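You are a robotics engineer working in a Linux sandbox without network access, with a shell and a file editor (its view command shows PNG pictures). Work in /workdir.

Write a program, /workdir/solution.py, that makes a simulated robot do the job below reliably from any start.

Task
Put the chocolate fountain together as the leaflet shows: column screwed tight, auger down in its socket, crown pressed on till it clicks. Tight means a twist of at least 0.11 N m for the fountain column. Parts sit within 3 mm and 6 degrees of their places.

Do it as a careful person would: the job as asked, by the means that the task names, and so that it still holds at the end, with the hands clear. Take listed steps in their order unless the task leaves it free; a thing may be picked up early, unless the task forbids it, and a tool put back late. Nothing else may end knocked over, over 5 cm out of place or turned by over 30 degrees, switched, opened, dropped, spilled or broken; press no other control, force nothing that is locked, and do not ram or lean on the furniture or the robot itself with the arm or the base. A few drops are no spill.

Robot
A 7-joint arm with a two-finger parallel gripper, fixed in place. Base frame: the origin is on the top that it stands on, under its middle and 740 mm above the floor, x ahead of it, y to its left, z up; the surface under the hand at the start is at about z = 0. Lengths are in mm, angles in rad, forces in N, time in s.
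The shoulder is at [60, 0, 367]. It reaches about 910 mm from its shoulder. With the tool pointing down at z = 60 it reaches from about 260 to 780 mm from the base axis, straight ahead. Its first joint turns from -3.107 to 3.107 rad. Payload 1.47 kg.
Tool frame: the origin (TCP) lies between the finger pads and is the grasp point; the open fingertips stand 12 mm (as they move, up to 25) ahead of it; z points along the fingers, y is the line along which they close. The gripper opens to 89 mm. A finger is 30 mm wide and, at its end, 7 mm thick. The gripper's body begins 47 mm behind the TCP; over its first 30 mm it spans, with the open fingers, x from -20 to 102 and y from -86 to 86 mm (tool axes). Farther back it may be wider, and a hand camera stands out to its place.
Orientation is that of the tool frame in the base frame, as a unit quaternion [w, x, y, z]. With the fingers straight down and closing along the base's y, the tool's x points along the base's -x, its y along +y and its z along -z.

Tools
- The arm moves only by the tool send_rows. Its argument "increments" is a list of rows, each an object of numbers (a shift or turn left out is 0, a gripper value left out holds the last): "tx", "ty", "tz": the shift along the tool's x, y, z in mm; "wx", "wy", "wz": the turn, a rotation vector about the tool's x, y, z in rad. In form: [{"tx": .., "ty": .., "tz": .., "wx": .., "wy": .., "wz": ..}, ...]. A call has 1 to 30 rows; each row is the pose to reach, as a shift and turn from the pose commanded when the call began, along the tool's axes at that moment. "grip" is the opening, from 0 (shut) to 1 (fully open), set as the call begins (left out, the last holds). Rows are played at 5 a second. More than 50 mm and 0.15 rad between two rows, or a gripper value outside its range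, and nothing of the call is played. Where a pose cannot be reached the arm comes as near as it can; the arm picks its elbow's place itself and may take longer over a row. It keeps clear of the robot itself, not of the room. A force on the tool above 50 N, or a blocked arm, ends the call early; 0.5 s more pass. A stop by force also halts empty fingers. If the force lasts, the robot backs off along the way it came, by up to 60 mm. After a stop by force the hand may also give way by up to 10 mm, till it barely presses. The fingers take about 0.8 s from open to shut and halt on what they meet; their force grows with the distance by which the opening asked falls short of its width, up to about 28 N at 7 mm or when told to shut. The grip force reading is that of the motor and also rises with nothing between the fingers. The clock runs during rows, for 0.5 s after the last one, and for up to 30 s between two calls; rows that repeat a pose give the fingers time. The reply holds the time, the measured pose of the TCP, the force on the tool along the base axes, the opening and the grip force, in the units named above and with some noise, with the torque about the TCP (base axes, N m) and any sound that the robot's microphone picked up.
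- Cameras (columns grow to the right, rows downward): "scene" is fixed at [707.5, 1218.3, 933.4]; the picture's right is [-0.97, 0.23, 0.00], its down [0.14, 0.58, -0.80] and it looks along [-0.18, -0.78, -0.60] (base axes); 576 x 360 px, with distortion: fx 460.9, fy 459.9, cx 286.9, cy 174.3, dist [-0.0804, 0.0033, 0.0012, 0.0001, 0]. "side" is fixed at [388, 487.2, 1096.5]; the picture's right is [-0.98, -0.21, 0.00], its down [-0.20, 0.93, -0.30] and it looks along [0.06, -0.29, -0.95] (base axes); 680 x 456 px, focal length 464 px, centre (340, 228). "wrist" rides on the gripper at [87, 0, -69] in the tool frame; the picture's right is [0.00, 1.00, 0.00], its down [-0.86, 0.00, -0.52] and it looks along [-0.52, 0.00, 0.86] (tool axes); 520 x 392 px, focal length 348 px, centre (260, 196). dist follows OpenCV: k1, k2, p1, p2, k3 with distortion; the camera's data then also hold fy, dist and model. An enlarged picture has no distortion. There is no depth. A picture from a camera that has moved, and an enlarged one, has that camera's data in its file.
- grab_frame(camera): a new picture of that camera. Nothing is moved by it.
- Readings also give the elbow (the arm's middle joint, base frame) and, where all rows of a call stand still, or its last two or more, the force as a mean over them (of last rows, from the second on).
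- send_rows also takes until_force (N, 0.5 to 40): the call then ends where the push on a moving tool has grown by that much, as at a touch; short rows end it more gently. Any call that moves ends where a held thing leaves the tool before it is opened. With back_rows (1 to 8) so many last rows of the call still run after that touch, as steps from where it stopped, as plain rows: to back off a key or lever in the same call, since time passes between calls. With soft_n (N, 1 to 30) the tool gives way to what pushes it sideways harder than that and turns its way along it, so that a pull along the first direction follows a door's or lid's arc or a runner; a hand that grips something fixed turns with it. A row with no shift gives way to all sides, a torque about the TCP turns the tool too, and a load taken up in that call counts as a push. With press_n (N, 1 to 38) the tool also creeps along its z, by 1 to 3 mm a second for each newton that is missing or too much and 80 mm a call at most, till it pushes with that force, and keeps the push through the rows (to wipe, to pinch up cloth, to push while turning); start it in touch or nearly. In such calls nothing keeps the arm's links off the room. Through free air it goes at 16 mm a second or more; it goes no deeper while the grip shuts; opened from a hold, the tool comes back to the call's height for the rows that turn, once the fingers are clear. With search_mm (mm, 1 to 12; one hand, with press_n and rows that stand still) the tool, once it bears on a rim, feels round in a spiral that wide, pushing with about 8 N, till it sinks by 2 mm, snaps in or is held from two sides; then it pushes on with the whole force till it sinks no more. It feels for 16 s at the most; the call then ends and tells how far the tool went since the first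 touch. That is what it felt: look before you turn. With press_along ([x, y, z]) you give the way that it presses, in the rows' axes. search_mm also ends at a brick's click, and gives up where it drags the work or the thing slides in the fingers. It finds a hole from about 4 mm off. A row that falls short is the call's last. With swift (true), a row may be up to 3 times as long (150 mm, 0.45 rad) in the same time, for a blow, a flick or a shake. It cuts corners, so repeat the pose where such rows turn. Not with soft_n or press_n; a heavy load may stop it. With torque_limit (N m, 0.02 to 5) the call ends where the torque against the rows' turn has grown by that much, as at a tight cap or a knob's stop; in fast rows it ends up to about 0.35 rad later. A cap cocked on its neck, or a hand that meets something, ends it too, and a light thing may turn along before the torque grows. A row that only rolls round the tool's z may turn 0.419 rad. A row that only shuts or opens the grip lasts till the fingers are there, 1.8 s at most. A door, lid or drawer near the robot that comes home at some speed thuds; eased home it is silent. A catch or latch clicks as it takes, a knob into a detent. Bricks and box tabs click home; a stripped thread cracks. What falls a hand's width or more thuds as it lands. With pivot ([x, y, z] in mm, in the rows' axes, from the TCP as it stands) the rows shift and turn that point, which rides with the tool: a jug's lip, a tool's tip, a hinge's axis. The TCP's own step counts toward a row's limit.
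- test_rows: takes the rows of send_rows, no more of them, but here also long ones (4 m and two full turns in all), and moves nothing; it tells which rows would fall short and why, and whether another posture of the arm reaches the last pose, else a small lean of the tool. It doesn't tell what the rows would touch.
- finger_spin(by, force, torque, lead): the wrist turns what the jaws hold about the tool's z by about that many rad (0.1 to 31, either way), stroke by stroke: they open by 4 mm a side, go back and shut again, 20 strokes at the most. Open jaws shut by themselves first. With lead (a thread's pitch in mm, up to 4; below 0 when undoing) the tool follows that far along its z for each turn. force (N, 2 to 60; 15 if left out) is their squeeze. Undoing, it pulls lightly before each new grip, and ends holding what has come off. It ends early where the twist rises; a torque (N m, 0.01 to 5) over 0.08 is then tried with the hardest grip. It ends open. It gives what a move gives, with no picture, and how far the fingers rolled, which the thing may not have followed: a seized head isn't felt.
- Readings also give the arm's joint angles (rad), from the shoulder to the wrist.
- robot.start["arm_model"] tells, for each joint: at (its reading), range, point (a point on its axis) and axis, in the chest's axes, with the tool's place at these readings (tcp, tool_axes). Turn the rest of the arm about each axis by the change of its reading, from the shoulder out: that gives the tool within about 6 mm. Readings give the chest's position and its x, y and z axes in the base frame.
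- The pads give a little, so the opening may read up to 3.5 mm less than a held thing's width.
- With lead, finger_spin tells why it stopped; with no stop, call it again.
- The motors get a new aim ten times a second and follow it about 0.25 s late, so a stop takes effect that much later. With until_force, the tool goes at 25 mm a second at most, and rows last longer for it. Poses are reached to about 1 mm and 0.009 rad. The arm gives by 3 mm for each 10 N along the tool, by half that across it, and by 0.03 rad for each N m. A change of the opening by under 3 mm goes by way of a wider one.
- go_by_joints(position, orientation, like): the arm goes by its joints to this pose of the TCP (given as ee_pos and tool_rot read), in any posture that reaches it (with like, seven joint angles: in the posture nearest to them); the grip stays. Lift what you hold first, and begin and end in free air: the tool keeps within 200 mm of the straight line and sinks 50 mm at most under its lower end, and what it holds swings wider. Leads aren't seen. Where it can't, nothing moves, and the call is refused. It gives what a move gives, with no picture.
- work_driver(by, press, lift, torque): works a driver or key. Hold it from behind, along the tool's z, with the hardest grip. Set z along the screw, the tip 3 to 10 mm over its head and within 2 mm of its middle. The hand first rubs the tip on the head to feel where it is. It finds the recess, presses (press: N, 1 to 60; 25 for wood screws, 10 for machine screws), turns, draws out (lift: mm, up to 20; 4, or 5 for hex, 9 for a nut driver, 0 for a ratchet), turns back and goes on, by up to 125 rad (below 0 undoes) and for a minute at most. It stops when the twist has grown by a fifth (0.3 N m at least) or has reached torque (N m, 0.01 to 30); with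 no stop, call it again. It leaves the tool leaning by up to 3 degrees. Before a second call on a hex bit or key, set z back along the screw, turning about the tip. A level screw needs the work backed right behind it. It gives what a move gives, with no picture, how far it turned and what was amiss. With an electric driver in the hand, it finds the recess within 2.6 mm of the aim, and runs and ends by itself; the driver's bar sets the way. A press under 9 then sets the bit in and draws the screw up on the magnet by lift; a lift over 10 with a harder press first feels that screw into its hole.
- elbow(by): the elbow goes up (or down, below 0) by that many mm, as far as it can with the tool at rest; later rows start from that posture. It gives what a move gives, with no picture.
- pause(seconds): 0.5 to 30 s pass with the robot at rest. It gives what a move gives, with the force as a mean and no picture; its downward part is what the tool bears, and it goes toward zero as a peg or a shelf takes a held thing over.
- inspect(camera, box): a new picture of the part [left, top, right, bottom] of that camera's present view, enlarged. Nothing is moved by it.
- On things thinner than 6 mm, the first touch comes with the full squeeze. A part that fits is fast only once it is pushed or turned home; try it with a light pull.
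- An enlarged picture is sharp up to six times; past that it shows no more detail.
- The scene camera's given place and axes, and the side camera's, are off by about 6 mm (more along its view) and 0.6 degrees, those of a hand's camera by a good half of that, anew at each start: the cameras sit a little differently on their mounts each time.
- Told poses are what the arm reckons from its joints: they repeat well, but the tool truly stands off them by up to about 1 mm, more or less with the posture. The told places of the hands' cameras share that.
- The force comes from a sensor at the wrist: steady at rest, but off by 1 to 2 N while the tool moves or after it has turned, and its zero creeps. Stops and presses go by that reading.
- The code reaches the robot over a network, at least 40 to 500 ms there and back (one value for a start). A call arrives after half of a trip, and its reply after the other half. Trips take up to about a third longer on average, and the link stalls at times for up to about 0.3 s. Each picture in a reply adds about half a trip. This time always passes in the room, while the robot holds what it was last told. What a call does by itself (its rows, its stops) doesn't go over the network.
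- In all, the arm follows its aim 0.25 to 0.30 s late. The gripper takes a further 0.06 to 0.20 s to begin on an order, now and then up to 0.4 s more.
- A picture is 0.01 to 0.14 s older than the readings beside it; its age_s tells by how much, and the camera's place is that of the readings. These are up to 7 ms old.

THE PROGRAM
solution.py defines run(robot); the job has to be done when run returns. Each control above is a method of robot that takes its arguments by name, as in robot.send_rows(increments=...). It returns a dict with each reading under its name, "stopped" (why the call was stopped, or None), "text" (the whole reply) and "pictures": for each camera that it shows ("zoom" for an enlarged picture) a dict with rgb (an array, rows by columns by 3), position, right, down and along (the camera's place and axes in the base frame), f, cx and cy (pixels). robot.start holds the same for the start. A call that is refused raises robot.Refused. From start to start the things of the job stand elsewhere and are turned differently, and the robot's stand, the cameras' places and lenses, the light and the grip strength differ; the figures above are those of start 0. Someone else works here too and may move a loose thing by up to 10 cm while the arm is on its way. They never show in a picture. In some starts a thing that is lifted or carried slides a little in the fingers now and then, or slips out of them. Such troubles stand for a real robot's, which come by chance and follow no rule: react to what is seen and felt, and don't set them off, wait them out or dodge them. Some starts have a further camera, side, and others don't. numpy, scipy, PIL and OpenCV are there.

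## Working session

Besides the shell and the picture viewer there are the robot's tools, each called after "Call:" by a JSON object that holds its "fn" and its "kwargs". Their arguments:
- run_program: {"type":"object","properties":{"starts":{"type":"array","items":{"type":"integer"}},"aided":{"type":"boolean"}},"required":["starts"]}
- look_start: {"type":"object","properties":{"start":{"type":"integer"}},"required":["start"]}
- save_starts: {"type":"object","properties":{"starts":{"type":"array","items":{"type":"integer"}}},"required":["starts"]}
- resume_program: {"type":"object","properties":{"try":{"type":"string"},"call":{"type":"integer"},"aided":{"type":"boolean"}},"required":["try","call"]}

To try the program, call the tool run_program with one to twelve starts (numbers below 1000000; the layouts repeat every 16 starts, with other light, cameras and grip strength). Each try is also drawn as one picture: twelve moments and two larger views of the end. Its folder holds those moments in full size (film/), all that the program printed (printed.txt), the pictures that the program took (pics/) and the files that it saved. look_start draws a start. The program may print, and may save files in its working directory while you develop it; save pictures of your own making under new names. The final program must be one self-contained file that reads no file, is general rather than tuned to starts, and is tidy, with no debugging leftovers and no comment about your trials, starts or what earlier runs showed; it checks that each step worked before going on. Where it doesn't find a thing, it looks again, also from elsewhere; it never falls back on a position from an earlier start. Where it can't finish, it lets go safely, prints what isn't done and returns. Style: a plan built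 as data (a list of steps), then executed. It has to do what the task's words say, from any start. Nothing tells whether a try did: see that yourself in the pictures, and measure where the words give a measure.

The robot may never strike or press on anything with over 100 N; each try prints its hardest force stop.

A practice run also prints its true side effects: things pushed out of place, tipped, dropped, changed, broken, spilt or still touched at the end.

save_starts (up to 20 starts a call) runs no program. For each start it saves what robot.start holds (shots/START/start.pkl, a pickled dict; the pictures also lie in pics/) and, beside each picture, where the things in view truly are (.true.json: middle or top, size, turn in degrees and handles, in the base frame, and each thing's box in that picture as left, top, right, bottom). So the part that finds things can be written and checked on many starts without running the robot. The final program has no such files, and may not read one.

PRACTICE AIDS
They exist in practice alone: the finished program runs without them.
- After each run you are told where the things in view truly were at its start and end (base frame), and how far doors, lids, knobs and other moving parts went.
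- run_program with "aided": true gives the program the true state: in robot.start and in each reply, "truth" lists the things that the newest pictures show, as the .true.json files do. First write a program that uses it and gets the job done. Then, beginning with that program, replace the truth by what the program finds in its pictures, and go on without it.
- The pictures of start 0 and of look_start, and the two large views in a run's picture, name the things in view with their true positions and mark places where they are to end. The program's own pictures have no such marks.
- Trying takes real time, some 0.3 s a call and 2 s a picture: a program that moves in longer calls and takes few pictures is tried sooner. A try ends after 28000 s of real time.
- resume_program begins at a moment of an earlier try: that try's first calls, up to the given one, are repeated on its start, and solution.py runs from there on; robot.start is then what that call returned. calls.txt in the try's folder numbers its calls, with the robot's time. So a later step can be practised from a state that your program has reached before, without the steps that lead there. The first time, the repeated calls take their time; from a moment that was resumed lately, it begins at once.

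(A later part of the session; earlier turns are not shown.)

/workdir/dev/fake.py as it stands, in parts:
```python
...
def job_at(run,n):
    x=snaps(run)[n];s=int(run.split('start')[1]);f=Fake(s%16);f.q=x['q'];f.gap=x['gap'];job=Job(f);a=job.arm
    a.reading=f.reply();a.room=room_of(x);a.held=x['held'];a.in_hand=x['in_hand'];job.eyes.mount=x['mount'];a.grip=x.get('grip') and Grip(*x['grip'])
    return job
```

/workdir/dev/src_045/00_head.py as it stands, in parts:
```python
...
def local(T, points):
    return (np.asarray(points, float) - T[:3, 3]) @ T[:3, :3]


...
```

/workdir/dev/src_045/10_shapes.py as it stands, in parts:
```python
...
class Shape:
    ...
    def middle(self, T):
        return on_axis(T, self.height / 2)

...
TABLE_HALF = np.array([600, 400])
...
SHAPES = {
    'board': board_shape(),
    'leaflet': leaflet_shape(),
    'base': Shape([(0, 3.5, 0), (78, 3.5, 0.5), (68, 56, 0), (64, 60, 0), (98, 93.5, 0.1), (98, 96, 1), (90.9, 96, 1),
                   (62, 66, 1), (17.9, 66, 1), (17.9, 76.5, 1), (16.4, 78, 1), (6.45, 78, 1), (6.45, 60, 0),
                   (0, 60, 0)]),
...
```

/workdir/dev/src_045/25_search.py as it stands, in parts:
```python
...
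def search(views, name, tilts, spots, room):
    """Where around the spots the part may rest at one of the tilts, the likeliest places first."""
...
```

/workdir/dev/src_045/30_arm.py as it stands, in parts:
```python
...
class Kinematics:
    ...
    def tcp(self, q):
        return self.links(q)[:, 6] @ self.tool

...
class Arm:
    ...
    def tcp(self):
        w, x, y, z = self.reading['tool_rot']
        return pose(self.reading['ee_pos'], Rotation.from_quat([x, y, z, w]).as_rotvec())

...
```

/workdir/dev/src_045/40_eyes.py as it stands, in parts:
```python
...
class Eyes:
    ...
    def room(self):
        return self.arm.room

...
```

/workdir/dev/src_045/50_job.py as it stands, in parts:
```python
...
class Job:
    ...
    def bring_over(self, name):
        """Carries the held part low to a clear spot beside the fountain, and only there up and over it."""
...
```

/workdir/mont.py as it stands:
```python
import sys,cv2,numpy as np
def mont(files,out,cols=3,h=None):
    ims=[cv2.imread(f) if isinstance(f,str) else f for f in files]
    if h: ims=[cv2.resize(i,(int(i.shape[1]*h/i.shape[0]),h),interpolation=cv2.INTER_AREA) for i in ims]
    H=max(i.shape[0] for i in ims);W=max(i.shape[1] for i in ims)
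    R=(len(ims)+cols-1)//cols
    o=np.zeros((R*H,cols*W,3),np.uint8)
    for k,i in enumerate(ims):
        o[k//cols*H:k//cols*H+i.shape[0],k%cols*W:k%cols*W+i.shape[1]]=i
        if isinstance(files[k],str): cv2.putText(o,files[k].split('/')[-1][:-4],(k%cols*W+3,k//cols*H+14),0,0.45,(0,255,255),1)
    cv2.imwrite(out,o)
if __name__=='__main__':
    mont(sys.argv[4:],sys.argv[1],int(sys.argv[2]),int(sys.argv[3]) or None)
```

Call:
{"fn": "run_program", "kwargs": {"starts": [60000,60001,60002,60003,60004,60005,60006,60007,60008,60009,60010,60011]}}

```text
start 60000: the program ran to its end; ended at 754 s after 481 calls; force stops 0; side effects: none; picture: runs/046_start60000/film.png
truly, at the start (base frame, mm): fountain base middle [445.0, 120.0, 58.0], turned -135.0 degrees; fountain auger middle [633.0, 166.0, 110.0], turned -135.0 degrees; large fountain tier middle [653.0, 402.0, 28.0], turned -40.0 degrees; medium fountain tier middle [542.0, -22.0, 25.0], turned 135.0 degrees; small fountain tier middle [219.0, 75.0, 22.0], turned 138.0 degrees; auger guide middle [244.0, -108.0, 26.0], turned -91.0 degrees; fountain column middle [332.0, -136.0, 93.0], turned 27.0 degrees; fountain crown middle [458.0, 320.0, 20.0], turned -69.0 degrees; red work board middle [463.0, 103.0, 20.0], turned -135.0 degrees; chocolate fountain leaflet middle [843.0, 109.0, 133.0], turned -132.0 degrees
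truly, at the end (base frame, mm): fountain base middle [445.0, 121.0, 58.0], turned -135.0 degrees; fountain auger middle [445.0, 121.0, 170.0], turned -136.0 degrees; large fountain tier middle [446.0, 120.0, 136.0], turned 50.0 degrees; medium fountain tier middle [446.0, 121.0, 170.0], turned -75.0 degrees; small fountain tier middle [445.0, 121.0, 203.0], turned 107.0 degrees; auger guide middle [446.0, 121.0, 268.0], turned -15.0 degrees; fountain column middle [445.0, 121.0, 159.0], turned 29.0 degrees; fountain crown middle [445.0, 121.0, 244.0], turned -97.0 degrees
Trying to lower the auger into its socket: the auger is 4.2 mm above and 1.7 mm beside its seat, 2 degrees askew.
The fountain is put together.

start 60001: the program ran to its end; ended at 915 s after 565 calls; force stops 0; side effects: none; picture: runs/046_start60001/film.png
truly, at the start (base frame, mm): fountain base middle [415.0, -191.0, 58.0], turned -88.0 degrees; fountain auger middle [590.0, -324.0, 110.0], turned -179.0 degrees; large fountain tier middle [677.0, -219.0, 28.0], turned 92.0 degrees; medium fountain tier middle [129.0, -280.0, 26.0], turned 167.0 degrees; small fountain tier middle [239.0, -126.0, 24.0], turned 79.0 degrees; auger guide middle [262.0, -313.0, 26.0], turned -145.0 degrees; fountain column middle [412.0, -376.0, 93.0], turned 32.0 degrees; fountain crown middle [703.0, -340.0, 25.0], turned 89.0 degrees; red work board middle [423.0, -253.0, 20.0], turned -179.0 degrees
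truly, at the end (base frame, mm): fountain base middle [415.0, -191.0, 58.0], turned -88.0 degrees; fountain auger middle [415.0, -192.0, 170.0], turned -29.0 degrees; large fountain tier middle [415.0, -192.0, 136.0], turned -14.0 degrees; medium fountain tier middle [415.0, -192.0, 170.0], turned -147.0 degrees; small fountain tier middle [415.0, -192.0, 203.0], turned 127.0 degrees; auger guide middle [415.0, -192.0, 268.0], turned 152.0 degrees; fountain column middle [415.0, -191.0, 159.0], turned 78.0 degrees; fountain crown middle [415.0, -191.0, 244.0], turned 28.0 degrees
Trying to lower the auger into its socket: the auger slipped out of the fingers.
Trying to put on the auger guide: the guide is no longer where it was seen.
The fountain is put together.

start 60002: the program ran to its end; ended at 861 s after 474 calls; force stops 0; side effects: none; picture: runs/046_start60002/film.png
truly, at the start (base frame, mm): fountain base middle [516.0, -120.0, 58.0], turned -45.0 degrees; fountain auger middle [470.0, 67.0, 110.0], turned -45.0 degrees; large fountain tier middle [317.0, 136.0, 28.0], turned -148.0 degrees; medium fountain tier middle [842.0, -269.0, 25.0], turned 139.0 degrees; small fountain tier middle [670.0, -225.0, 24.0], turned 15.0 degrees; auger guide middle [834.0, -122.0, 16.0], turned 85.0 degrees; fountain column middle [468.0, -443.0, 23.0], turned -46.0 degrees; fountain crown middle [226.0, -3.0, 23.0], turned 110.0 degrees; chocolate fountain leaflet middle [509.0, 297.0, 133.0], turned -45.0 degrees; red work board middle [534.0, -102.0, 20.0], turned -45.0 degrees
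truly, at the end (base frame, mm): fountain base middle [516.0, -120.0, 58.0], turned -45.0 degrees; fountain auger middle [516.0, -120.0, 170.0], turned -106.0 degrees; large fountain tier middle [516.0, -120.0, 136.0], turned 136.0 degrees; medium fountain tier middle [516.0, -120.0, 170.0], turned -117.0 degrees; small fountain tier middle [516.0, -119.0, 203.0], turned 59.0 degrees; auger guide middle [515.0, -119.0, 268.0], turned 135.0 degrees; fountain column middle [516.0, -120.0, 159.0], turned -178.0 degrees; fountain crown middle [516.0, -120.0, 244.0], turned 19.0 degrees
The fountain is put together.

start 60003: the program ran to its end; ended at 951 s after 464 calls; force stops 0; side effects: none; picture: runs/046_start60003/film.png
truly, at the start (base frame, mm): fountain base middle [450.0, -230.0, 58.0], turned 180.0 degrees; fountain auger middle [615.0, -330.0, 110.0], turned 180.0 degrees; large fountain tier middle [765.0, -296.0, 28.0], turned 43.0 degrees; medium fountain tier middle [67.0, -314.0, 22.0], turned -54.0 degrees; small fountain tier middle [244.0, -338.0, 24.0], turned 126.0 degrees; auger guide middle [367.0, -51.0, 16.0], turned -150.0 degrees; fountain column middle [379.0, -538.0, 22.0], turned 174.0 degrees; fountain crown middle [624.0, -137.0, 25.0], turned -160.0 degrees; red work board middle [450.0, -255.0, 20.0], turned 180.0 degrees; cookie press leaflet middle [450.0, -534.0, 813.0], turned 180.0 degrees
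truly, at the end (base frame, mm): fountain base middle [450.0, -230.0, 58.0], turned 180.0 degrees; fountain auger middle [450.0, -230.0, 170.0], turned 179.0 degrees; large fountain tier middle [450.0, -230.0, 136.0], turned -62.0 degrees; medium fountain tier middle [451.0, -230.0, 170.0], turned -10.0 degrees; small fountain tier middle [450.0, -231.0, 203.0], turned 126.0 degrees; auger guide middle [450.0, -231.0, 268.0], turned 180.0 degrees; fountain column middle [450.0, -230.0, 159.0], turned -161.0 degrees; fountain crown middle [450.0, -230.0, 244.0], turned 155.0 degrees
The fountain is put together.

start 60004: the program ran to its end; ended at 777 s after 493 calls; force stops 0; side effects: none; picture: runs/046_start60004/film.png
truly, at the start (base frame, mm): fountain base middle [400.0, -230.0, 58.0], turned 180.0 degrees; fountain auger middle [565.0, -330.0, 110.0], turned 180.0 degrees; large fountain tier middle [704.0, -184.0, 28.0], turned -146.0 degrees; medium fountain tier middle [202.0, -339.0, 26.0], turned 95.0 degrees; small fountain tier middle [59.0, -349.0, 24.0], turned 112.0 degrees; auger guide middle [169.0, -239.0, 26.0], turned -96.0 degrees; fountain column middle [454.0, -374.0, 93.0], turned 159.0 degrees; fountain crown middle [239.0, -145.0, 25.0], turned -118.0 degrees; red work board middle [400.0, -255.0, 20.0], turned 180.0 degrees
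truly, at the end (base frame, mm): fountain base middle [400.0, -230.0, 58.0], turned 180.0 degrees; fountain auger middle [399.0, -230.0, 170.0], turned 178.0 degrees; large fountain tier middle [400.0, -230.0, 136.0], turned 95.0 degrees; medium fountain tier middle [400.0, -230.0, 170.0], turned 91.0 degrees; small fountain tier middle [400.0, -230.0, 203.0], turned -143.0 degrees; auger guide middle [399.0, -230.0, 268.0], turned -58.0 degrees; fountain column middle [400.0, -230.0, 159.0], turned 144.0 degrees; fountain crown middle [400.0, -230.0, 244.0], turned -74.0 degrees
Trying to put on the medium tier: the medium tier is no longer where it was seen.
The fountain is put together.

start 60005: the program ran to its end; ended at 976 s after 468 calls; force stops 0; side effects: none; picture: runs/046_start60005/film.png
truly, at the start (base frame, mm): fountain base middle [350.0, 280.0, 58.0], turned 0.0 degrees; fountain auger middle [185.0, 380.0, 110.0], turned 0.0 degrees; large fountain tier middle [78.0, 378.0, 28.0], turned 157.0 degrees; medium fountain tier middle [641.0, 471.0, 22.0], turned -71.0 degrees; small fountain tier middle [672.0, 297.0, 24.0], turned -98.0 degrees; auger guide middle [394.0, 494.0, 16.0], turned -136.0 degrees; fountain column middle [529.0, 438.0, 93.0], turned 105.0 degrees; fountain crown middle [314.0, 128.0, 15.0], turned 2.0 degrees; chocolate fountain leaflet middle [30.0, 578.0, 133.0], turned -1.0 degrees
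truly, at the end (base frame, mm): fountain base middle [350.0, 280.0, 58.0], turned 0.0 degrees; fountain auger middle [350.0, 280.0, 170.0], turned -2.0 degrees; large fountain tier middle [350.0, 280.0, 136.0], turned 171.0 degrees; medium fountain tier middle [350.0, 280.0, 170.0], turned 138.0 degrees; small fountain tier middle [351.0, 280.0, 203.0], turned -144.0 degrees; auger guide middle [350.0, 281.0, 268.0], turned -122.0 degrees; fountain column middle [350.0, 280.0, 159.0], turned -177.0 degrees; fountain crown middle [350.0, 280.0, 244.0], turned 60.0 degrees
The fountain is put together.

start 60006: the program ran to its end; ended at 2443 s after 1015 calls; force stops 0; side effects: fountain column on the floor; picture: runs/046_start60006/film.png
truly, at the start (base frame, mm): fountain base middle [456.0, 163.0, 58.0], turned 135.0 degrees; fountain auger middle [692.0, 236.0, 110.0], turned -133.0 degrees; large fountain tier middle [666.0, 477.0, 26.0], turned -93.0 degrees; medium fountain tier middle [532.0, -86.0, 21.0], turned -82.0 degrees; small fountain tier middle [617.0, 50.0, 23.0], turned -20.0 degrees; auger guide middle [341.0, 28.0, 26.0], turned 150.0 degrees; fountain column middle [181.0, 207.0, 22.0], turned -132.0 degrees; fountain crown middle [511.0, 405.0, 15.0], turned 100.0 degrees; red work board middle [525.0, 167.0, 20.0], turned -133.0 degrees
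truly, at the end (base frame, mm): fountain base middle [456.0, 163.0, 58.0], turned 135.0 degrees; fountain auger middle [692.0, 236.0, 110.0], turned -133.0 degrees; large fountain tier middle [666.0, 477.0, 26.0], turned -93.0 degrees; medium fountain tier middle [532.0, -86.0, 21.0], turned -82.0 degrees; small fountain tier middle [617.0, 50.0, 23.0], turned -20.0 degrees; auger guide middle [341.0, 28.0, 26.0], turned 150.0 degrees; fountain column middle [18.0, 291.0, -717.0], turned -158.0 degrees; fountain crown middle [511.0, 405.0, 15.0], turned 100.0 degrees
Trying to set the column on the base: the column has to be put down and gripped anew.
Trying to set the column on the base: the column slipped out of the fingers.
Trying to set the column on the base: the column is nowhere to be seen.
Trying to set the column on the base: the column is nowhere to be seen.
Trying to set the column on the base: the column is nowhere to be seen.
Trying to set the column on the base: the column is nowhere to be seen.
Trying to set the column on the base: the column is nowhere to be seen.
Trying to set the column on the base: the column is nowhere to be seen.
Trying to set the column on the base: the column is nowhere to be seen.
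Trying to set the column on the base: the column is nowhere to be seen.
Trying to set the column on the base: the column is nowhere to be seen.
Trying to set the column on the base: the column is nowhere to be seen.
Trying to set the column on the base: the column is nowhere to be seen.
Trying to set the column on the base: the column is nowhere to be seen.
Not done: set the column on the base; screw the column tight; lower the auger into its socket; put on the large tier; put on the medium tier; put on the small tier; set the crown on the column; press the crown till it clicks; put on the auger guide

start 60007: the program ran to its end; ended at 847 s after 515 calls; force stops 0; side effects: none; picture: runs/046_start60007/film.png
truly, at the start (base frame, mm): fountain base middle [395.0, -284.0, 58.0], turned -180.0 degrees; fountain auger middle [560.0, -383.0, 110.0], turned -180.0 degrees; large fountain tier middle [726.0, -331.0, 28.0], turned -147.0 degrees; medium fountain tier middle [105.0, -458.0, 24.0], turned 19.0 degrees; small fountain tier middle [306.0, -59.0, 14.0], turned 66.0 degrees; auger guide middle [57.0, -298.0, 26.0], turned 13.0 degrees; fountain column middle [458.0, -597.0, 23.0], turned 175.0 degrees; fountain crown middle [484.0, -142.0, 15.0], turned 14.0 degrees; red work board middle [395.0, -309.0, 20.0], turned -180.0 degrees
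truly, at the end (base frame, mm): fountain base middle [395.0, -284.0, 58.0], turned 180.0 degrees; fountain auger middle [395.0, -284.0, 170.0], turned 179.0 degrees; large fountain tier middle [395.0, -284.0, 136.0], turned 45.0 degrees; medium fountain tier middle [395.0, -284.0, 170.0], turned 141.0 degrees; small fountain tier middle [395.0, -284.0, 203.0], turned 65.0 degrees; auger guide middle [395.0, -285.0, 268.0], turned 59.0 degrees; fountain column middle [395.0, -284.0, 159.0], turned 141.0 degrees; fountain crown middle [395.0, -283.0, 244.0], turned -15.0 degrees
Trying to put on the small tier: the small tier slipped out of the fingers.
The fountain is put together.

start 60008: the program ran to its end; ended at 844 s after 467 calls; force stops 0; side effects: none; picture: runs/046_start60008/film.png
truly, at the start (base frame, mm): fountain base middle [497.0, -203.0, 58.0], turned -86.0 degrees; fountain auger middle [665.0, -330.0, 110.0], turned 180.0 degrees; large fountain tier middle [860.0, -167.0, 25.0], turned -23.0 degrees; medium fountain tier middle [161.0, -328.0, 26.0], turned 151.0 degrees; small fountain tier middle [302.0, -90.0, 20.0], turned -99.0 degrees; auger guide middle [327.0, -237.0, 26.0], turned 39.0 degrees; fountain column middle [478.0, -378.0, 93.0], turned -120.0 degrees; fountain crown middle [651.0, -228.0, 25.0], turned 126.0 degrees; red work board middle [500.0, -255.0, 20.0], turned 180.0 degrees
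truly, at the end (base frame, mm): fountain base middle [497.0, -203.0, 58.0], turned -86.0 degrees; fountain auger middle [497.0, -203.0, 170.0], turned -147.0 degrees; large fountain tier middle [497.0, -203.0, 136.0], turned -139.0 degrees; medium fountain tier middle [496.0, -203.0, 170.0], turned -130.0 degrees; small fountain tier middle [497.0, -203.0, 203.0], turned -130.0 degrees; auger guide middle [497.0, -202.0, 268.0], turned 33.0 degrees; fountain column middle [497.0, -203.0, 159.0], turned -105.0 degrees; fountain crown middle [497.0, -203.0, 244.0], turned 161.0 degrees
The fountain is put together.

start 60009: the program ran to its end; ended at 921 s after 514 calls; force stops 0; side effects: none; picture: runs/046_start60009/film.png
truly, at the start (base frame, mm): fountain base middle [450.0, -180.0, 58.0], turned 180.0 degrees; fountain auger middle [615.0, -280.0, 110.0], turned 180.0 degrees; large fountain tier middle [732.0, -270.0, 28.0], turned 160.0 degrees; medium fountain tier middle [68.0, -262.0, 22.0], turned 25.0 degrees; small fountain tier middle [281.0, -66.0, 24.0], turned -126.0 degrees; auger guide middle [279.0, -237.0, 26.0], turned -60.0 degrees; fountain column middle [289.0, -326.0, 93.0], turned 98.0 degrees; fountain crown middle [599.0, -26.0, 15.0], turned 34.0 degrees; chip cookie middle [439.0, -751.0, 419.0], turned -174.0 degrees; red work board middle [450.0, -205.0, 20.0], turned 180.0 degrees; chocolate cookie middle [349.0, -757.0, 419.0], turned 180.0 degrees; sweet bun middle [382.0, -772.0, 284.0]; cherry cookie middle [529.0, -744.0, 419.0], turned 167.0 degrees; sweet bun middle [509.0, -758.0, 286.0]
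truly, at the end (base frame, mm): fountain base middle [450.0, -180.0, 58.0], turned 180.0 degrees; fountain auger middle [450.0, -180.0, 170.0], turned 179.0 degrees; large fountain tier middle [449.0, -180.0, 136.0], turned 60.0 degrees; medium fountain tier middle [450.0, -180.0, 170.0], turned 70.0 degrees; small fountain tier middle [449.0, -180.0, 203.0], turned -168.0 degrees; auger guide middle [450.0, -180.0, 268.0], turned 0.0 degrees; fountain column middle [450.0, -180.0, 159.0], turned 105.0 degrees; fountain crown middle [450.0, -180.0, 244.0], turned -30.0 degrees
Trying to lower the auger into its socket: the auger is 3.4 mm above and 0.4 mm beside its seat, 1 degrees askew.
Trying to put on the small tier: the small tier slipped out of the fingers.
The fountain is put together.

start 60010: the program ran to its end; ended at 829 s after 516 calls; force stops 0; side effects: none; picture: runs/046_start60010/film.png
truly, at the start (base frame, mm): fountain base middle [552.0, 156.0, 58.0], turned -135.0 degrees; fountain auger middle [739.0, 202.0, 110.0], turned -135.0 degrees; large fountain tier middle [738.0, 407.0, 28.0], turned 168.0 degrees; medium fountain tier middle [684.0, 8.0, 22.0], turned 89.0 degrees; small fountain tier middle [400.0, 67.0, 24.0], turned -135.0 degrees; auger guide middle [479.0, -97.0, 26.0], turned -148.0 degrees; fountain column middle [322.0, -146.0, 83.0], turned 117.0 degrees; fountain crown middle [416.0, 236.0, 15.0], turned 58.0 degrees; chocolate cookie middle [888.0, -323.0, 419.0], turned -135.0 degrees
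truly, at the end (base frame, mm): fountain base middle [551.0, 156.0, 58.0], turned -135.0 degrees; fountain auger middle [551.0, 156.0, 170.0], turned 165.0 degrees; large fountain tier middle [551.0, 156.0, 136.0], turned 52.0 degrees; medium fountain tier middle [551.0, 156.0, 170.0], turned 65.0 degrees; small fountain tier middle [551.0, 156.0, 203.0], turned -149.0 degrees; auger guide middle [552.0, 155.0, 268.0], turned -135.0 degrees; fountain column middle [551.0, 156.0, 159.0], turned 130.0 degrees; fountain crown middle [551.0, 156.0, 244.0], turned 14.0 degrees
Trying to put on the medium tier: the medium tier slipped out of the fingers.
Trying to put on the medium tier: the medium tier slipped out of the fingers.
The fountain is put together.

start 60011: the program ran to its end; ended at 835 s after 480 calls; force stops 0; side effects: none; picture: runs/046_start60011/film.png
truly, at the start (base frame, mm): fountain base middle [438.0, -283.0, 58.0], turned 179.0 degrees; fountain auger middle [601.0, -386.0, 110.0], turned 179.0 degrees; large fountain tier middle [724.0, -329.0, 28.0], turned 99.0 degrees; medium fountain tier middle [117.0, -451.0, 22.0], turned -180.0 degrees; small fountain tier middle [276.0, -130.0, 19.0], turned 81.0 degrees; auger guide middle [154.0, -227.0, 26.0], turned 179.0 degrees; fountain column middle [259.0, -320.0, 93.0], turned 85.0 degrees; fountain crown middle [670.0, -191.0, 25.0], turned 152.0 degrees; red work board middle [438.0, -307.0, 20.0], turned 179.0 degrees
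truly, at the end (base frame, mm): fountain base middle [438.0, -282.0, 58.0], turned 179.0 degrees; fountain auger middle [438.0, -283.0, 170.0], turned 179.0 degrees; large fountain tier middle [438.0, -282.0, 136.0], turned 22.0 degrees; medium fountain tier middle [438.0, -282.0, 170.0], turned -45.0 degrees; small fountain tier middle [438.0, -283.0, 203.0], turned 66.0 degrees; auger guide middle [438.0, -282.0, 268.0], turned 179.0 degrees; fountain column middle [438.0, -282.0, 159.0], turned 129.0 degrees; fountain crown middle [438.0, -282.0, 244.0], turned -178.0 degrees
The fountain is put together.
```

```bash
cd /workdir; sed -n 1,48p runs/046_start60006/log.txt | cut -c1-230; sed -n 40,100p runs/046_start60006/calls.txt | cut -c1-200
```

```text
   0.0 == find the parts call 0
  28.6  search base (0, 5) 6 [(0.52, array([457., 163.,  61.])), (0.52, array([457., 163.,  61.]))] 4s
  38.9  spot#7 base 0.73 [458.1 164.1  60.9] ax[-0.1  0.1] t0.2 yaw-0 d [ 1.4  1.  -0. ]
  38.9   confirmed base
  62.9  calib [0.71, 0.8, 0.74, 0.77, 0.8, 0.77] [-2.4  1.9  3.3] [455.2 162.5  10. ] ax[0. 0.] t0.0 yaw-134
  62.9  search large tier (0,) 6 [(0.72, array([666., 477.,  24.])), (0.72, array([666., 477.,  24.]))] 3s
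  62.9  search medium tier (0,) 6 [(0.57, array([531., -85.,  22.])), (0.21, array([510., 409.,  24.]))] 3s
  62.9  search small tier (0,) 6 [(0.61, array([616.,  50.,  24.])), (0.61, array([616.,  50.,  24.]))] 3s
  62.9  search crown (0,) 6 [(0.65, array([511., 404.,  15.])), (0.19, array([513., -67.,  19.]))] 2s
  62.9  search guide (0,) 6 [(0.38, array([341.,  29.,  27.])), (0.38, array([341.,  28.,  27.]))] 4s
  62.9  search column (0, 4) 6 [(0.14, array([ 272., -228.,   80.])), (0.14, array([ 721., -226.,   83.]))] 3s
  62.9  search column (94,) 6 [(0.44, array([180., 206.,  23.])), (0.23, array([ 301., -347.,   24.]))] 13s
  62.9 == set the column on the base call 43
  95.7  spot#14 column 0.70 [180.3 206.1  22.7] ax[-43.5  37. ] t94.7 yaw55 d [-0.2 -0.3 -0.5]
  95.7   confirmed column
 100.4  spot#15 column 0.64 [181.  206.1  22.7] ax[-43.5  36.9] t94.7 yaw55 d [ 0.8 -0.1 -0. ]
 108.6  spot#16 column 0.69 [182.1 205.7  22.4] ax[-43.5  36.9] t94.8 yaw55 d [ 1.1 -0.3 -0.3]
 115.9  picked column None lean 120 gap 49.7
 117.0  hand#17 True 0.67 d [-0.8  0.3  0.8] [ 0.  -0.1  0. ] y0.1 gap 49.7
 148.5   call 66 send_rows stopped in row 9: TOUCH None [] [374.5, 404.4, 42.1] F [0.0, -0.2, -1.9] M [0.09, -0.04, 0.0] gap 49.7 
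 153.8  set_down column [348.9 360.7  23.5] ax[-28.9 -49.3] t94.0 yaw156
 158.5  spot#18 base 0.73 [455.3 162.1  58.2] ax[0.1 0. ] t0.1 yaw-134 d [ 0.  -0.4  0.1]
 158.5   confirmed base
 162.1  spot#19 column 0.50 [349.6 359.3  23. ] ax[-29.5 -48.9] t94.8 yaw157 d [ 0.6 -1.3 -0.5]
 162.1   confirmed column
 169.6  spot#20 column 0.75 [350.1 360.2  22.8] ax[-29.5 -48.9] t95.1 yaw158 d [ 0.5  0.8 -0.2]
 176.8  spot#21 column 0.71 [349.8 360.2  23. ] ax[-29.5 -48.9] t95.0 yaw157 d [-0.3  0.   0.2]
 184.2  picked column None lean -70 gap 43.9
 185.3  hand#22 True 0.71 d [-0.   0.1  0.2] [-0.   0.1 -0.1] y-0.3 gap 43.9
 188.3   call 91 go_by_joints the held thing left the tool None [] [346.3, 432.8, 143.9] F [-0.1, -0.3, 0.5] M [0.01, 0.0, 0.0] gap 0.0 
 190.0   call 92 send_rows None thud, thud [] [346.3, 432.8, 143.8] F [-0.1, -0.3, 0.4] M [0.0, 0.0, 0.0] gap 62.0 
 195.4  spot#23 column 0.04 [338.9 451.1  28.3] ax[-23.1 -52.3] t93.3 yaw162 d [-10.5  11.3   0.3]
 199.8  search column (0, 4) 1 [(0.22, array([485., 404.,  84.])), (0.13, array([533., 557.,  82.]))] 1s
 206.0  spot#25 column 0.06 [498.4 414.1  84.7] ax[-7.8 -1.8] t8.1 yaw-0 d [13.8 10.1  0.4]
 206.0  search column (94,) 1 [(0.17, array([604., 549.,  24.])), (0.14, array([395., 372.,  21.]))] 2s
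 211.5  spot#26 column 0.11 [604.6 549.5  36.4] ax[-43.5  36.3] t81.5 yaw-131 d [ 0.9  0.1 12. ]
 238.1  search column (0, 4) 6 [(0.14, array([ 266., -217.,   82.])), (0.13, array([ 267., -216.,   84.]))] 3s
 259.2  spot#33 column 0.04 [ 272.1 -190.3   85.6] ax[-17.1  -7.8] t19.2 yaw-1 d [ 6.3 27.1  3.2]
 259.2  search column (94,) 6 [(0.21, array([526., 641.,  24.])), (0.16, array([780., -65.,  25.]))] 13s
 298.2  spot#34 column 0.18 [526.7 677.8  36.2] ax[ 39.7 -38.6] t105.0 yaw-15 d [ 0.7 36.4 12.1]
 357.7  search column (0, 4) 6 [(0.2, array([583., 635.,  83.])), (0.15, array([582., 637.,  83.]))] 3s
 364.0  spot#44 column 0.14 [562.6 628.9  84.4] ax[18.8 17.9] t27.0 yaw-5 d [-20.7  -5.9   1.1]
 364.0  search column (94,) 6 [(0.25, array([523., 708.,  23.])), (0.17, array([699., 586.,  23.]))] 11s
 379.4  spot#45 column 0.24 [551.8 734.2  40.8] ax[ 39.6 -39.7] t78.2 yaw55 d [28.5 26.4 17.9]
 384.1  spot#46 column 0.03 [338.8 415.4  38.7] ax[19.  53.1] t79.8 yaw-20 d [-10.6 -24.4  10.6]
 388.4  search column (0, 4) 1 [(0.07, array([473., 435.,  84.])), (0.06, array([483., 427.,  83.]))] 1s
 388.4  search column (94,) 1 [(0.17, array([500., 496.,  24.])), (0.13, array([318., 359.,  25.]))] 2s
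 395.5  spot#48 column 0.12 [491.7 503.   34.1] ax[43.5 37.3] t89.6 yaw-49 d [-8.6  7.5 10.6]
40 59.7 s inspect
41 61.8 s go_by_joints
42 62.9 s pause
43 63.0 s inspect
44 94.6 s go_by_joints
45 95.7 s pause
46 95.8 s inspect
47 99.3 s go_by_joints
48 100.4 s pause
49 100.5 s inspect
50 102.2 s send_rows
51 103.1 s send_rows
52 103.9 s send_rows
53 107.5 s send_rows
54 108.6 s pause
55 108.7 s inspect
56 109.8 s send_rows
57 110.7 s send_rows
58 111.5 s send_rows
59 113.3 s send_rows
60 115.9 s send_rows
61 117.0 s pause
62 117.1 s inspect
63 122.0 s send_rows
64 143.0 s go_by_joints
65 146.1 s send_rows
66 148.5 s send_rows
67 150.2 s send_rows
68 153.8 s send_rows
69 155.9 s go_by_joints
70 157.3 s send_rows
71 158.5 s pause
72 158.6 s inspect
73 160.9 s go_by_joints
74 162.1 s pause
75 162.2 s inspect
76 168.5 s go_by_joints
77 169.6 s pause
78 169.7 s inspect
79 171.5 s send_rows
80 172.3 s send_rows
81 175.7 s send_rows
82 176.8 s pause
83 176.9 s inspect
84 178.1 s send_rows
85 178.9 s send_rows
86 179.7 s send_rows
87 181.6 s send_rows
88 184.2 s send_rows
89 185.3 s pause
90 185.4 s inspect
91 188.3 s go_by_joints
92 190.0 s send_rows
93 192.9 s go_by_joints
94 194.3 s send_rows
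95 195.4 s pause
96 195.5 s inspect
97 198.7 s go_by_joints
98 199.8 s pause
99 199.9 s grab_frame
100 204.8 s go_by_joints
```

View /workdir/runs/046_start60006/film.png

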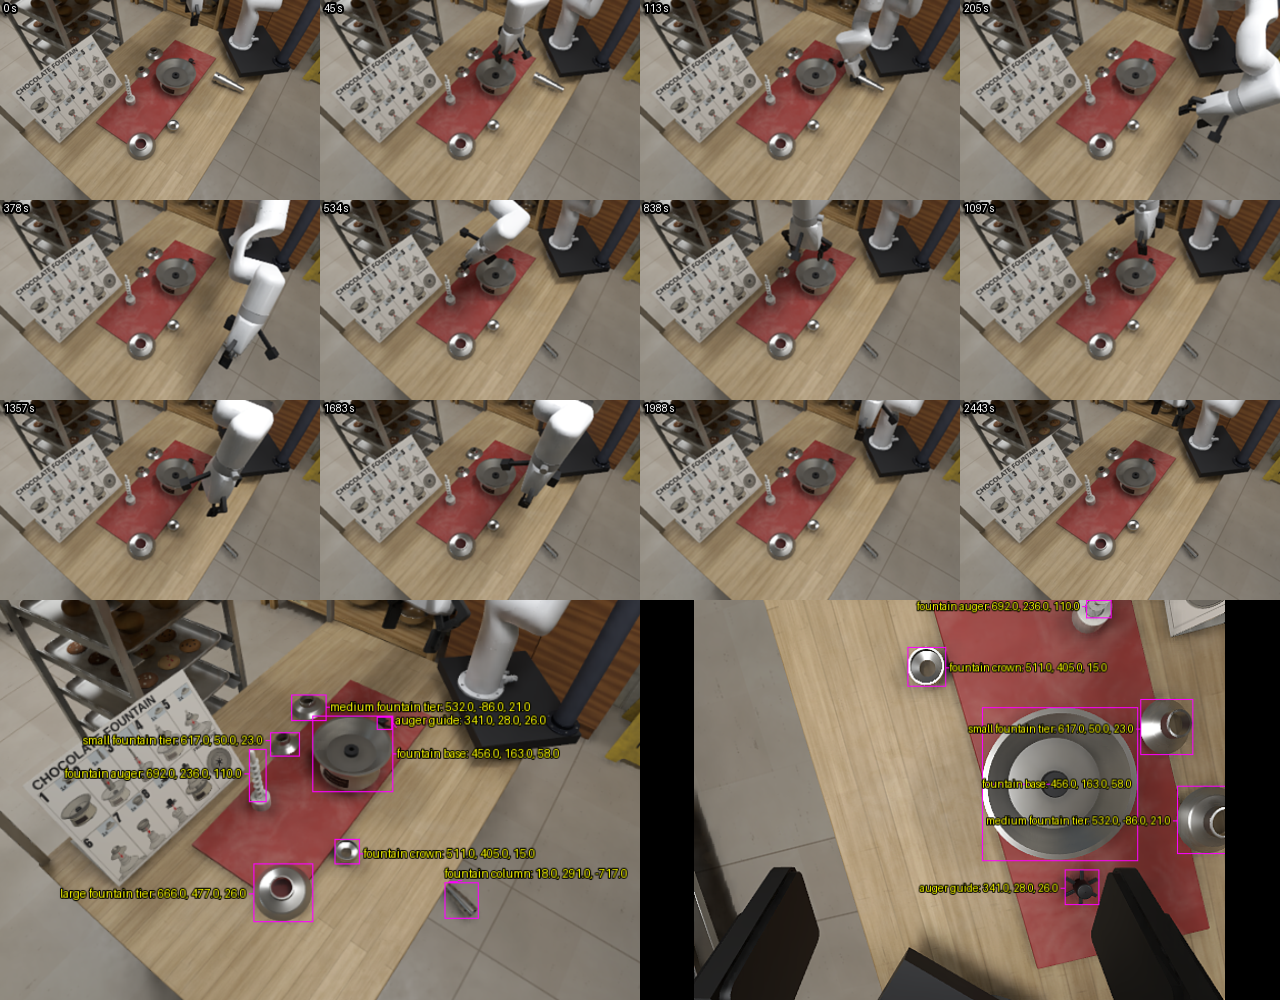

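```bash
cd /workdir; ls -ld --time-style=full-iso runs/04[2-6]_* | awk '{print $7, $9}' | cut -c1-8,19-; nproc; grep -n "TABLE_HALF *=\|BOARD_HALF *=\|TABLE_HALF," src/*.py | head -3; cat dev/fake.py; ls runs/046_start60006 runs/046_start60006/pics | head -20; ls -l --time-style=full-iso runs/046_start60006/pics | sed -n '2p;$p'; ls -l --time-style=full-iso runs/046_start60005/pics | sed -n '2p;$p'
```

```text
12:52:24 runs/042_start160
12:55:26 runs/042_start163
12:53:24 runs/042_start164
12:52:26 runs/042_start165
12:54:28 runs/042_start169
12:53:32 runs/042_start171
13:08:17 runs/043_start160
13:07:45 runs/043_start163
13:06:55 runs/043_start164
13:06:01 runs/043_start165
13:08:44 runs/043_start170
13:09:43 runs/043_start172
14:03:26 runs/044_start160
14:31:56 runs/044_start164
13:27:04 runs/044_start165
13:54:48 runs/044_start171
15:58:50 runs/045_start160
15:42:47 runs/045_start164
15:35:32 runs/045_start165
15:45:30 runs/045_start171
16:24:20 runs/046_start60000
16:27:20 runs/046_start60001
16:26:00 runs/046_start60002
16:27:24 runs/046_start60003
16:24:47 runs/046_start60004
16:27:08 runs/046_start60005
17:08:47 runs/046_start60006
16:25:52 runs/046_start60007
16:25:37 runs/046_start60008
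16:26:54 runs/046_start60009
16:24:31 runs/046_start60010
16:24:46 runs/046_start60011
2
src/10_shapes.py:131:TABLE_HALF = np.array([600, 400])
src/25_search.py:112:    bench = carry(room.board, corners(*np.linspace(20 - TABLE_HALF, TABLE_HALF - 20, 12).T, (0, top)))
from lib import *
class Fake:
    class Refused(Exception):pass
    def __init__(s,n):
        s.start=pickle.load(open(f'/workdir/shots/{n}/start.pkl','rb'));s.k=Kinematics(s.start);s.q=np.array(s.start['joint angles']);s.gap=89.;s.width=0;s.calls=0
        s.start.update(s.reply())
    def reply(s):
        T=s.k.tcp(s.q)[0];x,y,z,w=Rotation.from_matrix(T[:3,:3]).as_quat();s.calls+=1
        return {'ee_pos':T[:3,3].tolist(),'tool_rot':[w,x,y,z],'joint angles':s.q.tolist(),'finger_gap':s.gap,'stopped':None,'wrist_force':[0,0,0],'mean force':[0,0,0],'truth':[],'text':''}
    def go_by_joints(s,position,orientation,like): s.q=np.array(like);return s.reply()
    def pause(s,seconds): return s.reply()
    def grab_frame(s,camera): return s.reply()
    def send_rows(s,increments,grip=None,**k):
        if grip is not None:s.gap=max(grip*89,s.width if grip==0 else 0)
        T0=s.k.tcp(s.q)[0]
        for r in increments:
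            T=T0@pose([r.get(a,0) for a in('tx','ty','tz')],[r.get(a,0) for a in('wx','wy','wz')])
            q,ok=s.k.solve(T[None],s.q[None]);s.q=q[0]
        return s.reply()
def why(arm,paths,hand,skip=()):
    paths=np.array(paths);q=None
    for k in range(paths.shape[1]):
        q,ok=arm.model.solve(paths[:,k],q);g=arm.model.clearance(q,arm.room,hand,skip)
        print(k,' '.join('%3d'%x if o else '  -' for x,o in zip(g,ok)))
    return q
def job_at(run,n):
    x=snaps(run)[n];s=int(run.split('start')[1]);f=Fake(s%16);f.q=x['q'];f.gap=x['gap'];job=Job(f);a=job.arm
    a.reading=f.reply();a.room=room_of(x);a.held=x['held'];a.in_hand=x['in_hand'];job.eyes.mount=x['mount'];a.grip=x.get('grip') and Grip(*x['grip'])
    return job
runs/046_start60006:
calls.txt
d
film
film.png
log.txt
pics
printed.txt
snaps.pkl
solution.py

runs/046_start60006/pics:
000_scene.json
000_scene.png
000_side.json
000_side.png
000_wrist.json
000_wrist.png
001_scene.json
001_scene.png
-rw-r--r-- 1 agent agent    270 1970-01-01 00:00:00.000000000 +0000 000_scene.json
-rw-r--r-- 1 agent agent 265167 1970-01-01 00:00:00.000000000 +0000 998_zoom.png
-rw-r--r-- 1 agent agent    271 1970-01-01 00:00:00.000000000 +0000 000_scene.json
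-rw-r--r-- 1 agent agent 283580 1970-01-01 00:00:00.000000000 +0000 517_zoom.png
```

```bash
cd /workdir; cat dev/lib.py | head -70; grep -n "^PARTS" -A45 src/10_shapes.py
```

```text
import sys,glob,pickle,json,time,os
os.environ['OPENBLAS_NUM_THREADS']='1'
sys.path[:0]=['/workdir','/workdir/dev']
for _f in sorted(glob.glob('/workdir/src/[0-8]*.py')): exec(compile(open(_f).read(),_f,'exec'))
from mont import mont
np.set_printoptions(suppress=True,linewidth=170,precision=2)
NAMES={'fountain base':'base','fountain column':'column','fountain auger':'auger','large fountain tier':'large tier','medium fountain tier':'medium tier','small fountain tier':'small tier','fountain crown':'crown','auger guide':'guide','red work board':'board','chocolate fountain leaflet':'leaflet'}
def truth(s):
    th={}
    for f in glob.glob(f'/workdir/shots/{s%16}/pics/*.true.json'):
        for t in json.load(open(f))['things']: th[NAMES[t['name']]]=t
    return th
def true_board(s):
    T=truth(s)
    if 'board' in T: t=T['board'];return pose(np.r_[t['centre'][:2],0],np.radians(t['yaw'])*Z)
    t=T['auger'];return pose(np.r_[t['centre'][:2],0],np.radians(t['yaw'])*Z)@pose([165,-75,0])
def draw(view,items,txt='',step=None):
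    im=(255*(view.rgb[...,::-1]/255.)**0.75).astype(np.uint8).copy()
    im[view.free==0,0]=np.minimum(im[view.free==0,0].astype(int)+50,255)
    for sh,T in items:
        px=view.outline(sh,T,step or 5*view.pixel_size(sh.middle(T)))[1]
        for p in px: cv2.circle(im,tuple(int(x) for x in np.clip(np.round(p*16),-1e5,1e5)),14,(0,255,0),-1,cv2.LINE_AA,4)
    cv2.putText(im,txt,(3,18),0,0.6,(0,255,255),2)
    return im
def load(f,key='views'):
    d=pickle.load(open('/workdir/runs/'+f,'rb'));vs=[]
    for x in (d[key] if isinstance(d,dict) else d):
        v=View.__new__(View);v.tint=0;v.__dict__.update(x);vs.append(v)
    return d,vs
def snaps(run):
    d=pickle.load(open(f'/workdir/runs/{run}/snaps.pkl','rb'))
    fs=[f for f in sorted(glob.glob(f'/workdir/runs/{run}/pics/*.png'),key=lambda f:int(os.path.basename(f).split('_')[0])) if ('wrist' in f or 'zoom' in f) and '/000_' not in f]
    if len(fs)==len(d)+1: fs=fs[1:]
    for x,f in zip(d,fs): x['file']=f
    assert len(fs)==len(d),(len(fs),len(d))
    return [None]+d
def view_of(x):
    v=View(cv2.imread(x['file'])[...,::-1].copy(),x['camera'],x['f'],x['centre'])
    v.free=np.unpackbits(x['free'])[:v.free.size].reshape(v.free.shape);return v
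def room_of(x):
    r=Room(x['board']);r.leaflet=x['leaflet'];r.parts=dict(x['parts']);r.built=list(x['built']);r.shapes['base']=assembled(r.built);r.unknown_below=0;return r
def sheet(ims,cols,out='a'):
    ims=[cv2.copyMakeBorder(i[:392,:576],0,392-min(392,i.shape[0]),0,576-min(576,i.shape[1]),0) for i in ims]
    ims+=[ims[0]*0]*(-len(ims)%cols)
    cv2.imwrite(f'/workdir/v/{out}.png',np.vstack([np.hstack(ims[i:i+cols]) for i in range(0,len(ims),cols)]))
209:PARTS = {
210-    'base': Part(0, 0, 0, (0, 5), (), (), []),
211-    'column': Part(66, 12, 5.7, (0, 4), (94,), (0,), across(
212-        (0, 15, 131, 32, 0), (20, 11, 130, 32, 0.4), (45, 6, 98, 38, 1), (55, 5, 66, 44, 0.9), (70, -2, 66, 44, 1),
213-        (85, -9, 66, 44, 1.3), (120, -13, 30, 50, 2), (140, -13, 30, 50, 2.5), (90, -6, 30, 50, 3),
214-        (140, -13, 15, 50, 3.5))),
215-    'auger': Part(60, 153, 0, (0, 3), (90,), (), on_flats(across(
216-        (0, 15, 173.5, 12, 0), (20, 10, 173, 12, 0.3), (40, 5, 174, 12, 1.2), (60, 6, 175, 12, 2),
217-        (80, -1, 175, 12, 2.5), (90, -7, 18, 23, 3), (90, -7, 75, 23, 3), (90, -7, 130, 23, 3)))),
218-    'large tier': Part(108.3, 33, 0, (0, 8, 17, 27, 38), (180,), (0, 35, 62), across(
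219-        (45, 1, 23.5, 53, 0), (38, 2, 23.5, 53, 0.5), (55, 0, 23.5, 53, 0.7), (0, 15, 24, 53, 1)
220-    ) + pinches('large tier')),
221-    'medium tier': Part(144.2, 33, 0, (0, 9, 18, 28, 39), (180,), (0, 35, 62), across(
222-        (30, 5, 19.5, 47, 0), (42, 2, 19.5, 47, 0.2), (55, 0, 19.5, 47, 0.9), (0, 15, 20, 47, 1)
223-    ) + pinches('medium tier')),
224-    'small tier': Part(179.2, 40, 0, (0, 11, 23, 36), (180,), (0, 35, 60), across(
225-        (0, 15, 17.5, 41, 0), (20, 8, 16.5, 41, 0.3), (40, 2, 16.5, 41, 0.8)
226-    ) + pinches('small tier')),
227-    'crown': Part(219, 12, 1, (0, 14, 28, 42), (72, 180), (0, 35), across(
228-        (0, 15, 4, 54, 0), (0, 15, 10, 54, 0.8), (20, 8, 10, 54, 1), (40, 2, 10, 54, 1.3), (60, 0, 10, 54, 1.8),
229-        (85, -6, 9, 54, 2), (110, -10, -14.5, 41, 2.5), (120, -14, -12.5, 41, 2.5))),
230-    'guide': Part(242, 18, 0, (0, 13, 26, 40), (122, 180), (0, 35, 55), across(
231-        (0, 15, 14, 25, 0), (20, 8, 13, 25, 0.3), (40, 2, 13, 25, 0.8), (55, 0, 13, 25, 1.5), (75, -2, 13, 25, 2),
232-        (80, -2, -4, 54, 2.5), (95, -8, -5, 54, 2.5), (120, -13, -2, 54, 3), (150, -19, 7, 54, 3))),
233-}
234-
235-
236-def assembled(names):
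237-    """The shape of the base with these parts in their seats."""
238-    return Shape(*[SHAPES[name].profiles[0] + (0, PARTS[name].seat, 0) for name in names])
239-
240-
```

```bash
cd /workdir/dev; cat > edge.py <<'E'
from fake import *
import re
def trace(run,n):
    job=job_at(run,n);arm=job.arm;f=arm.robot;name=arm.held;qs=[f.q.copy()]
    g=f.go_by_joints;s=f.send_rows
    def gj(**k): r=g(**k);qs.append(f.q.copy());return r
    def sr(**k): r=s(**k);qs.append(f.q.copy());return r
    f.go_by_joints=gj;f.send_rows=sr
    t=time.process_time()
    try: job.bring_over(name)
    except Trouble as e: return name,str(e)
    t=time.process_time()-t
    q=np.concatenate([np.linspace(a,b,30) for a,b in zip(qs,qs[1:])])
    p=np.array([SHAPES[name].middle(T@arm.in_hand) for T in arm.model.tcp(q)])
    e=(TABLE_HALF-np.abs(local(arm.room.board,p)[:,:2])).min(1)
    return name,'edge start %.0f min %.0f at z %.0f  len %.0f maxz %.0f moves %d  %.1fs'%(e[0],e.min(),p[e.argmin(),2],norm(np.diff(p,axis=0),axis=1).sum(),p[:,2].max(),len(qs)-1,t),e[0]-e.min(),e.min()
for run in sys.argv[1:]:
    L=open(f'/workdir/runs/{run}/log.txt').read().split('\n')
    for a,b in zip(L,L[1:]):
        if 'picked' in a and 'hand#' in b:
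            n=int(re.search(r'hand#(\d+)',b)[1]);r=trace(run,n)
            if len(r)==2 or r[2]>15 or r[3]<170 or r[0]=='column':print(run[-5:],n,*r[:2],flush=True)
E
cd /workdir/runs; A=$(ls -d 046_* | head -6); B=$(ls -d 046_* | tail -6); cd ../dev; (timeout 500 python edge.py $A > /tmp/a.txt 2>&1 & timeout 500 python edge.py $B > /tmp/b.txt 2>&1; wait); cat /tmp/a.txt /tmp/b.txt; grep -h "held thing left" ../runs/04[26]*/log.txt ../runs/03[278]*/log.txt | awk '{print $4, $12,$13,$14,$15}' | sort | head -60
```

```text
60000 17 column edge start 324 min 324 at z 137  len 368 maxz 232 moves 3  0.5s
60000 56 large tier edge start 254 min 180 at z 87  len 815 maxz 327 moves 4  0.5s
60000 68 medium tier edge start 256 min 180 at z 182  len 1135 maxz 325 moves 5  1.3s
60000 80 small tier edge start 247 min 170 at z 85  len 685 maxz 324 moves 4  0.4s
60001 17 column edge start 276 min 180 at z 233  len 702 maxz 233 moves 5  0.7s
60001 37 auger edge start 323 min 180 at z 390  len 778 maxz 390 moves 4  0.5s
60001 47 auger edge start 222 min 147 at z 112  len 679 maxz 390 moves 4  0.5s
60001 61 large tier edge start 346 min 168 at z 195  len 608 maxz 315 moves 6  0.6s
60001 85 small tier edge start 270 min 119 at z 251  len 981 maxz 324 moves 5  2.3s
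60001 122 guide edge start 375 min 340 at z 310  len 504 maxz 326 moves 3  0.4s
60002 17 column edge start 112 min 112 at z 69  len 468 maxz 232 moves 3  0.6s
60002 36 auger edge start 324 min 180 at z 170  len 915 maxz 390 moves 5  0.6s
60002 48 large tier edge start 278 min 45 at z 253  len 1294 maxz 327 moves 5  6.3s
60002 60 medium tier edge start 264 min 179 at z 183  len 885 maxz 325 moves 4  0.4s
60002 72 small tier edge start 391 min 374 at z 207  len 451 maxz 332 moves 3  0.4s
60003 17 column edge start 118 min 118 at z 67  len 1034 maxz 239 moves 6  4.3s
60003 36 auger edge start 326 min 180 at z 170  len 763 maxz 390 moves 4  0.5s
60003 48 large tier edge start 285 min 180 at z 87  len 857 maxz 327 moves 4  0.5s
60004 17 column edge start 282 min 242 at z 144  len 794 maxz 328 moves 5  1.6s
60004 48 large tier edge start 294 min 180 at z 328  len 729 maxz 328 moves 4  0.5s
60004 65 medium tier edge start 345 min 180 at z 326  len 1292 maxz 326 moves 5  5.5s
60004 89 crown edge start 289 min 143 at z 77  len 855 maxz 325 moves 6  0.8s
60005 17 column edge start 266 min 266 at z 137  len 420 maxz 233 moves 3  0.5s
60005 36 auger edge start 324 min 277 at z 188  len 865 maxz 396 moves 5  0.5s
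60005 48 large tier edge start 327 min 180 at z 327  len 1303 maxz 327 moves 5  5.3s
60006 17 column the column has to be put down and gripped anew
60006 22 column edge start 142 min 108 at z 93  len 503 maxz 233 moves 5  1.0s
60007 17 column edge start 112 min 104 at z 109  len 937 maxz 235 moves 7  4.7s
60007 48 large tier edge start 269 min 140 at z 87  len 911 maxz 327 moves 6  0.9s
60007 74 small tier edge start 149 min 149 at z 59  len 725 maxz 324 moves 5  0.7s
60007 78 small tier edge start 380 min 320 at z 203  len 529 maxz 324 moves 3  0.4s
60007 90 crown edge start 235 min 180 at z 85  len 527 maxz 325 moves 4  0.4s
60008 17 column edge start 278 min 180 at z 233  len 770 maxz 249 moves 5  1.2s
60008 37 auger edge start 324 min 180 at z 390  len 758 maxz 390 moves 4  0.5s
60008 49 large tier edge start 238 min 180 at z 328  len 763 maxz 329 moves 4  0.5s
60008 73 small tier edge start 236 min 180 at z 324  len 549 maxz 332 moves 3  0.4s
60008 85 crown edge start 371 min 340 at z 325  len 473 maxz 330 moves 3  0.4s
60008 102 guide edge start 384 min 323 at z 205  len 537 maxz 325 moves 3  0.4s
60009 17 column edge start 279 min 279 at z 137  len 776 maxz 293 moves 5  1.6s
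60009 56 large tier edge start 318 min 180 at z 201  len 868 maxz 327 moves 4  0.6s
60009 68 medium tier edge start 218 min 119 at z 273  len 1207 maxz 325 moves 5  7.0s
60009 80 small tier edge start 262 min 179 at z 188  len 654 maxz 324 moves 3  0.4s
60009 86 small tier edge start 205 min 180 at z 203  len 500 maxz 324 moves 3  0.4s
60009 115 guide edge start 368 min 197 at z 139  len 1091 maxz 335 moves 4  0.6s
60010 17 column edge start 226 min 226 at z 128  len 477 maxz 242 moves 3  0.5s
60010 36 auger edge start 323 min 283 at z 181  len 743 maxz 390 moves 5  0.5s
60010 48 large tier edge start 289 min 180 at z 307  len 745 maxz 313 moves 5  0.5s
60010 60 medium tier edge start 227 min 180 at z 325  len 1023 maxz 325 moves 5  1.2s
60011 17 column edge start 384 min 338 at z 193  len 329 maxz 232 moves 3  0.5s
60011 36 auger edge start 325 min 293 at z 193  len 816 maxz 390 moves 5  0.5s
60011 48 large tier edge start 313 min 180 at z 328  len 781 maxz 328 moves 4  0.5s
go_by_joints [] [214.9, -369.2, 107.8]
go_by_joints [] [251.5, -164.4, 130.7]
go_by_joints [] [346.3, 432.8, 143.9]
go_by_joints [] [382.7, -253.1, 313.2]
go_by_joints [] [399.5, 323.2, 344.9]
go_by_joints [] [451.8, -181.1, 338.2]
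go_by_joints [] [471.9, 16.1, 114.3]
go_by_joints [] [558.7, -27.9, 267.7]
go_by_joints [] [597.8, -41.2, 488.0]
go_by_joints [] [597.9, -123.0, 153.3]
go_by_joints [] [668.5, -196.7, 95.9]
go_by_joints [] [669.4, -196.1, 96.0]
lifting 9: the held thing
lifting row 10: the held
lifting row 10: the held
lifting row 10: the held
lifting row 10: the held
lifting row 10: the held
lifting row 8: the held
lifting row 8: the held
lifting row 9: the held
lifting row 9: the held
lifting row 9: the held
lifting row 9: the held
send_rows left the tool None
send_rows left the tool None
send_rows left the tool None
send_rows left the tool None
send_rows left the tool None
send_rows left the tool None
send_rows left the tool None
send_rows left the tool None
send_rows left the tool None
send_rows left the tool None
send_rows left the tool None
send_rows left the tool None
send_rows left the tool None
send_rows left the tool None
send_rows left the tool thud
send_rows left the tool thud
send_rows left the tool thud
send_rows left the tool thud
send_rows left the tool thud
send_rows left the tool thud
send_rows left the tool thud
send_rows left the tool thud
send_rows left the tool thud
send_rows left the tool thud
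```

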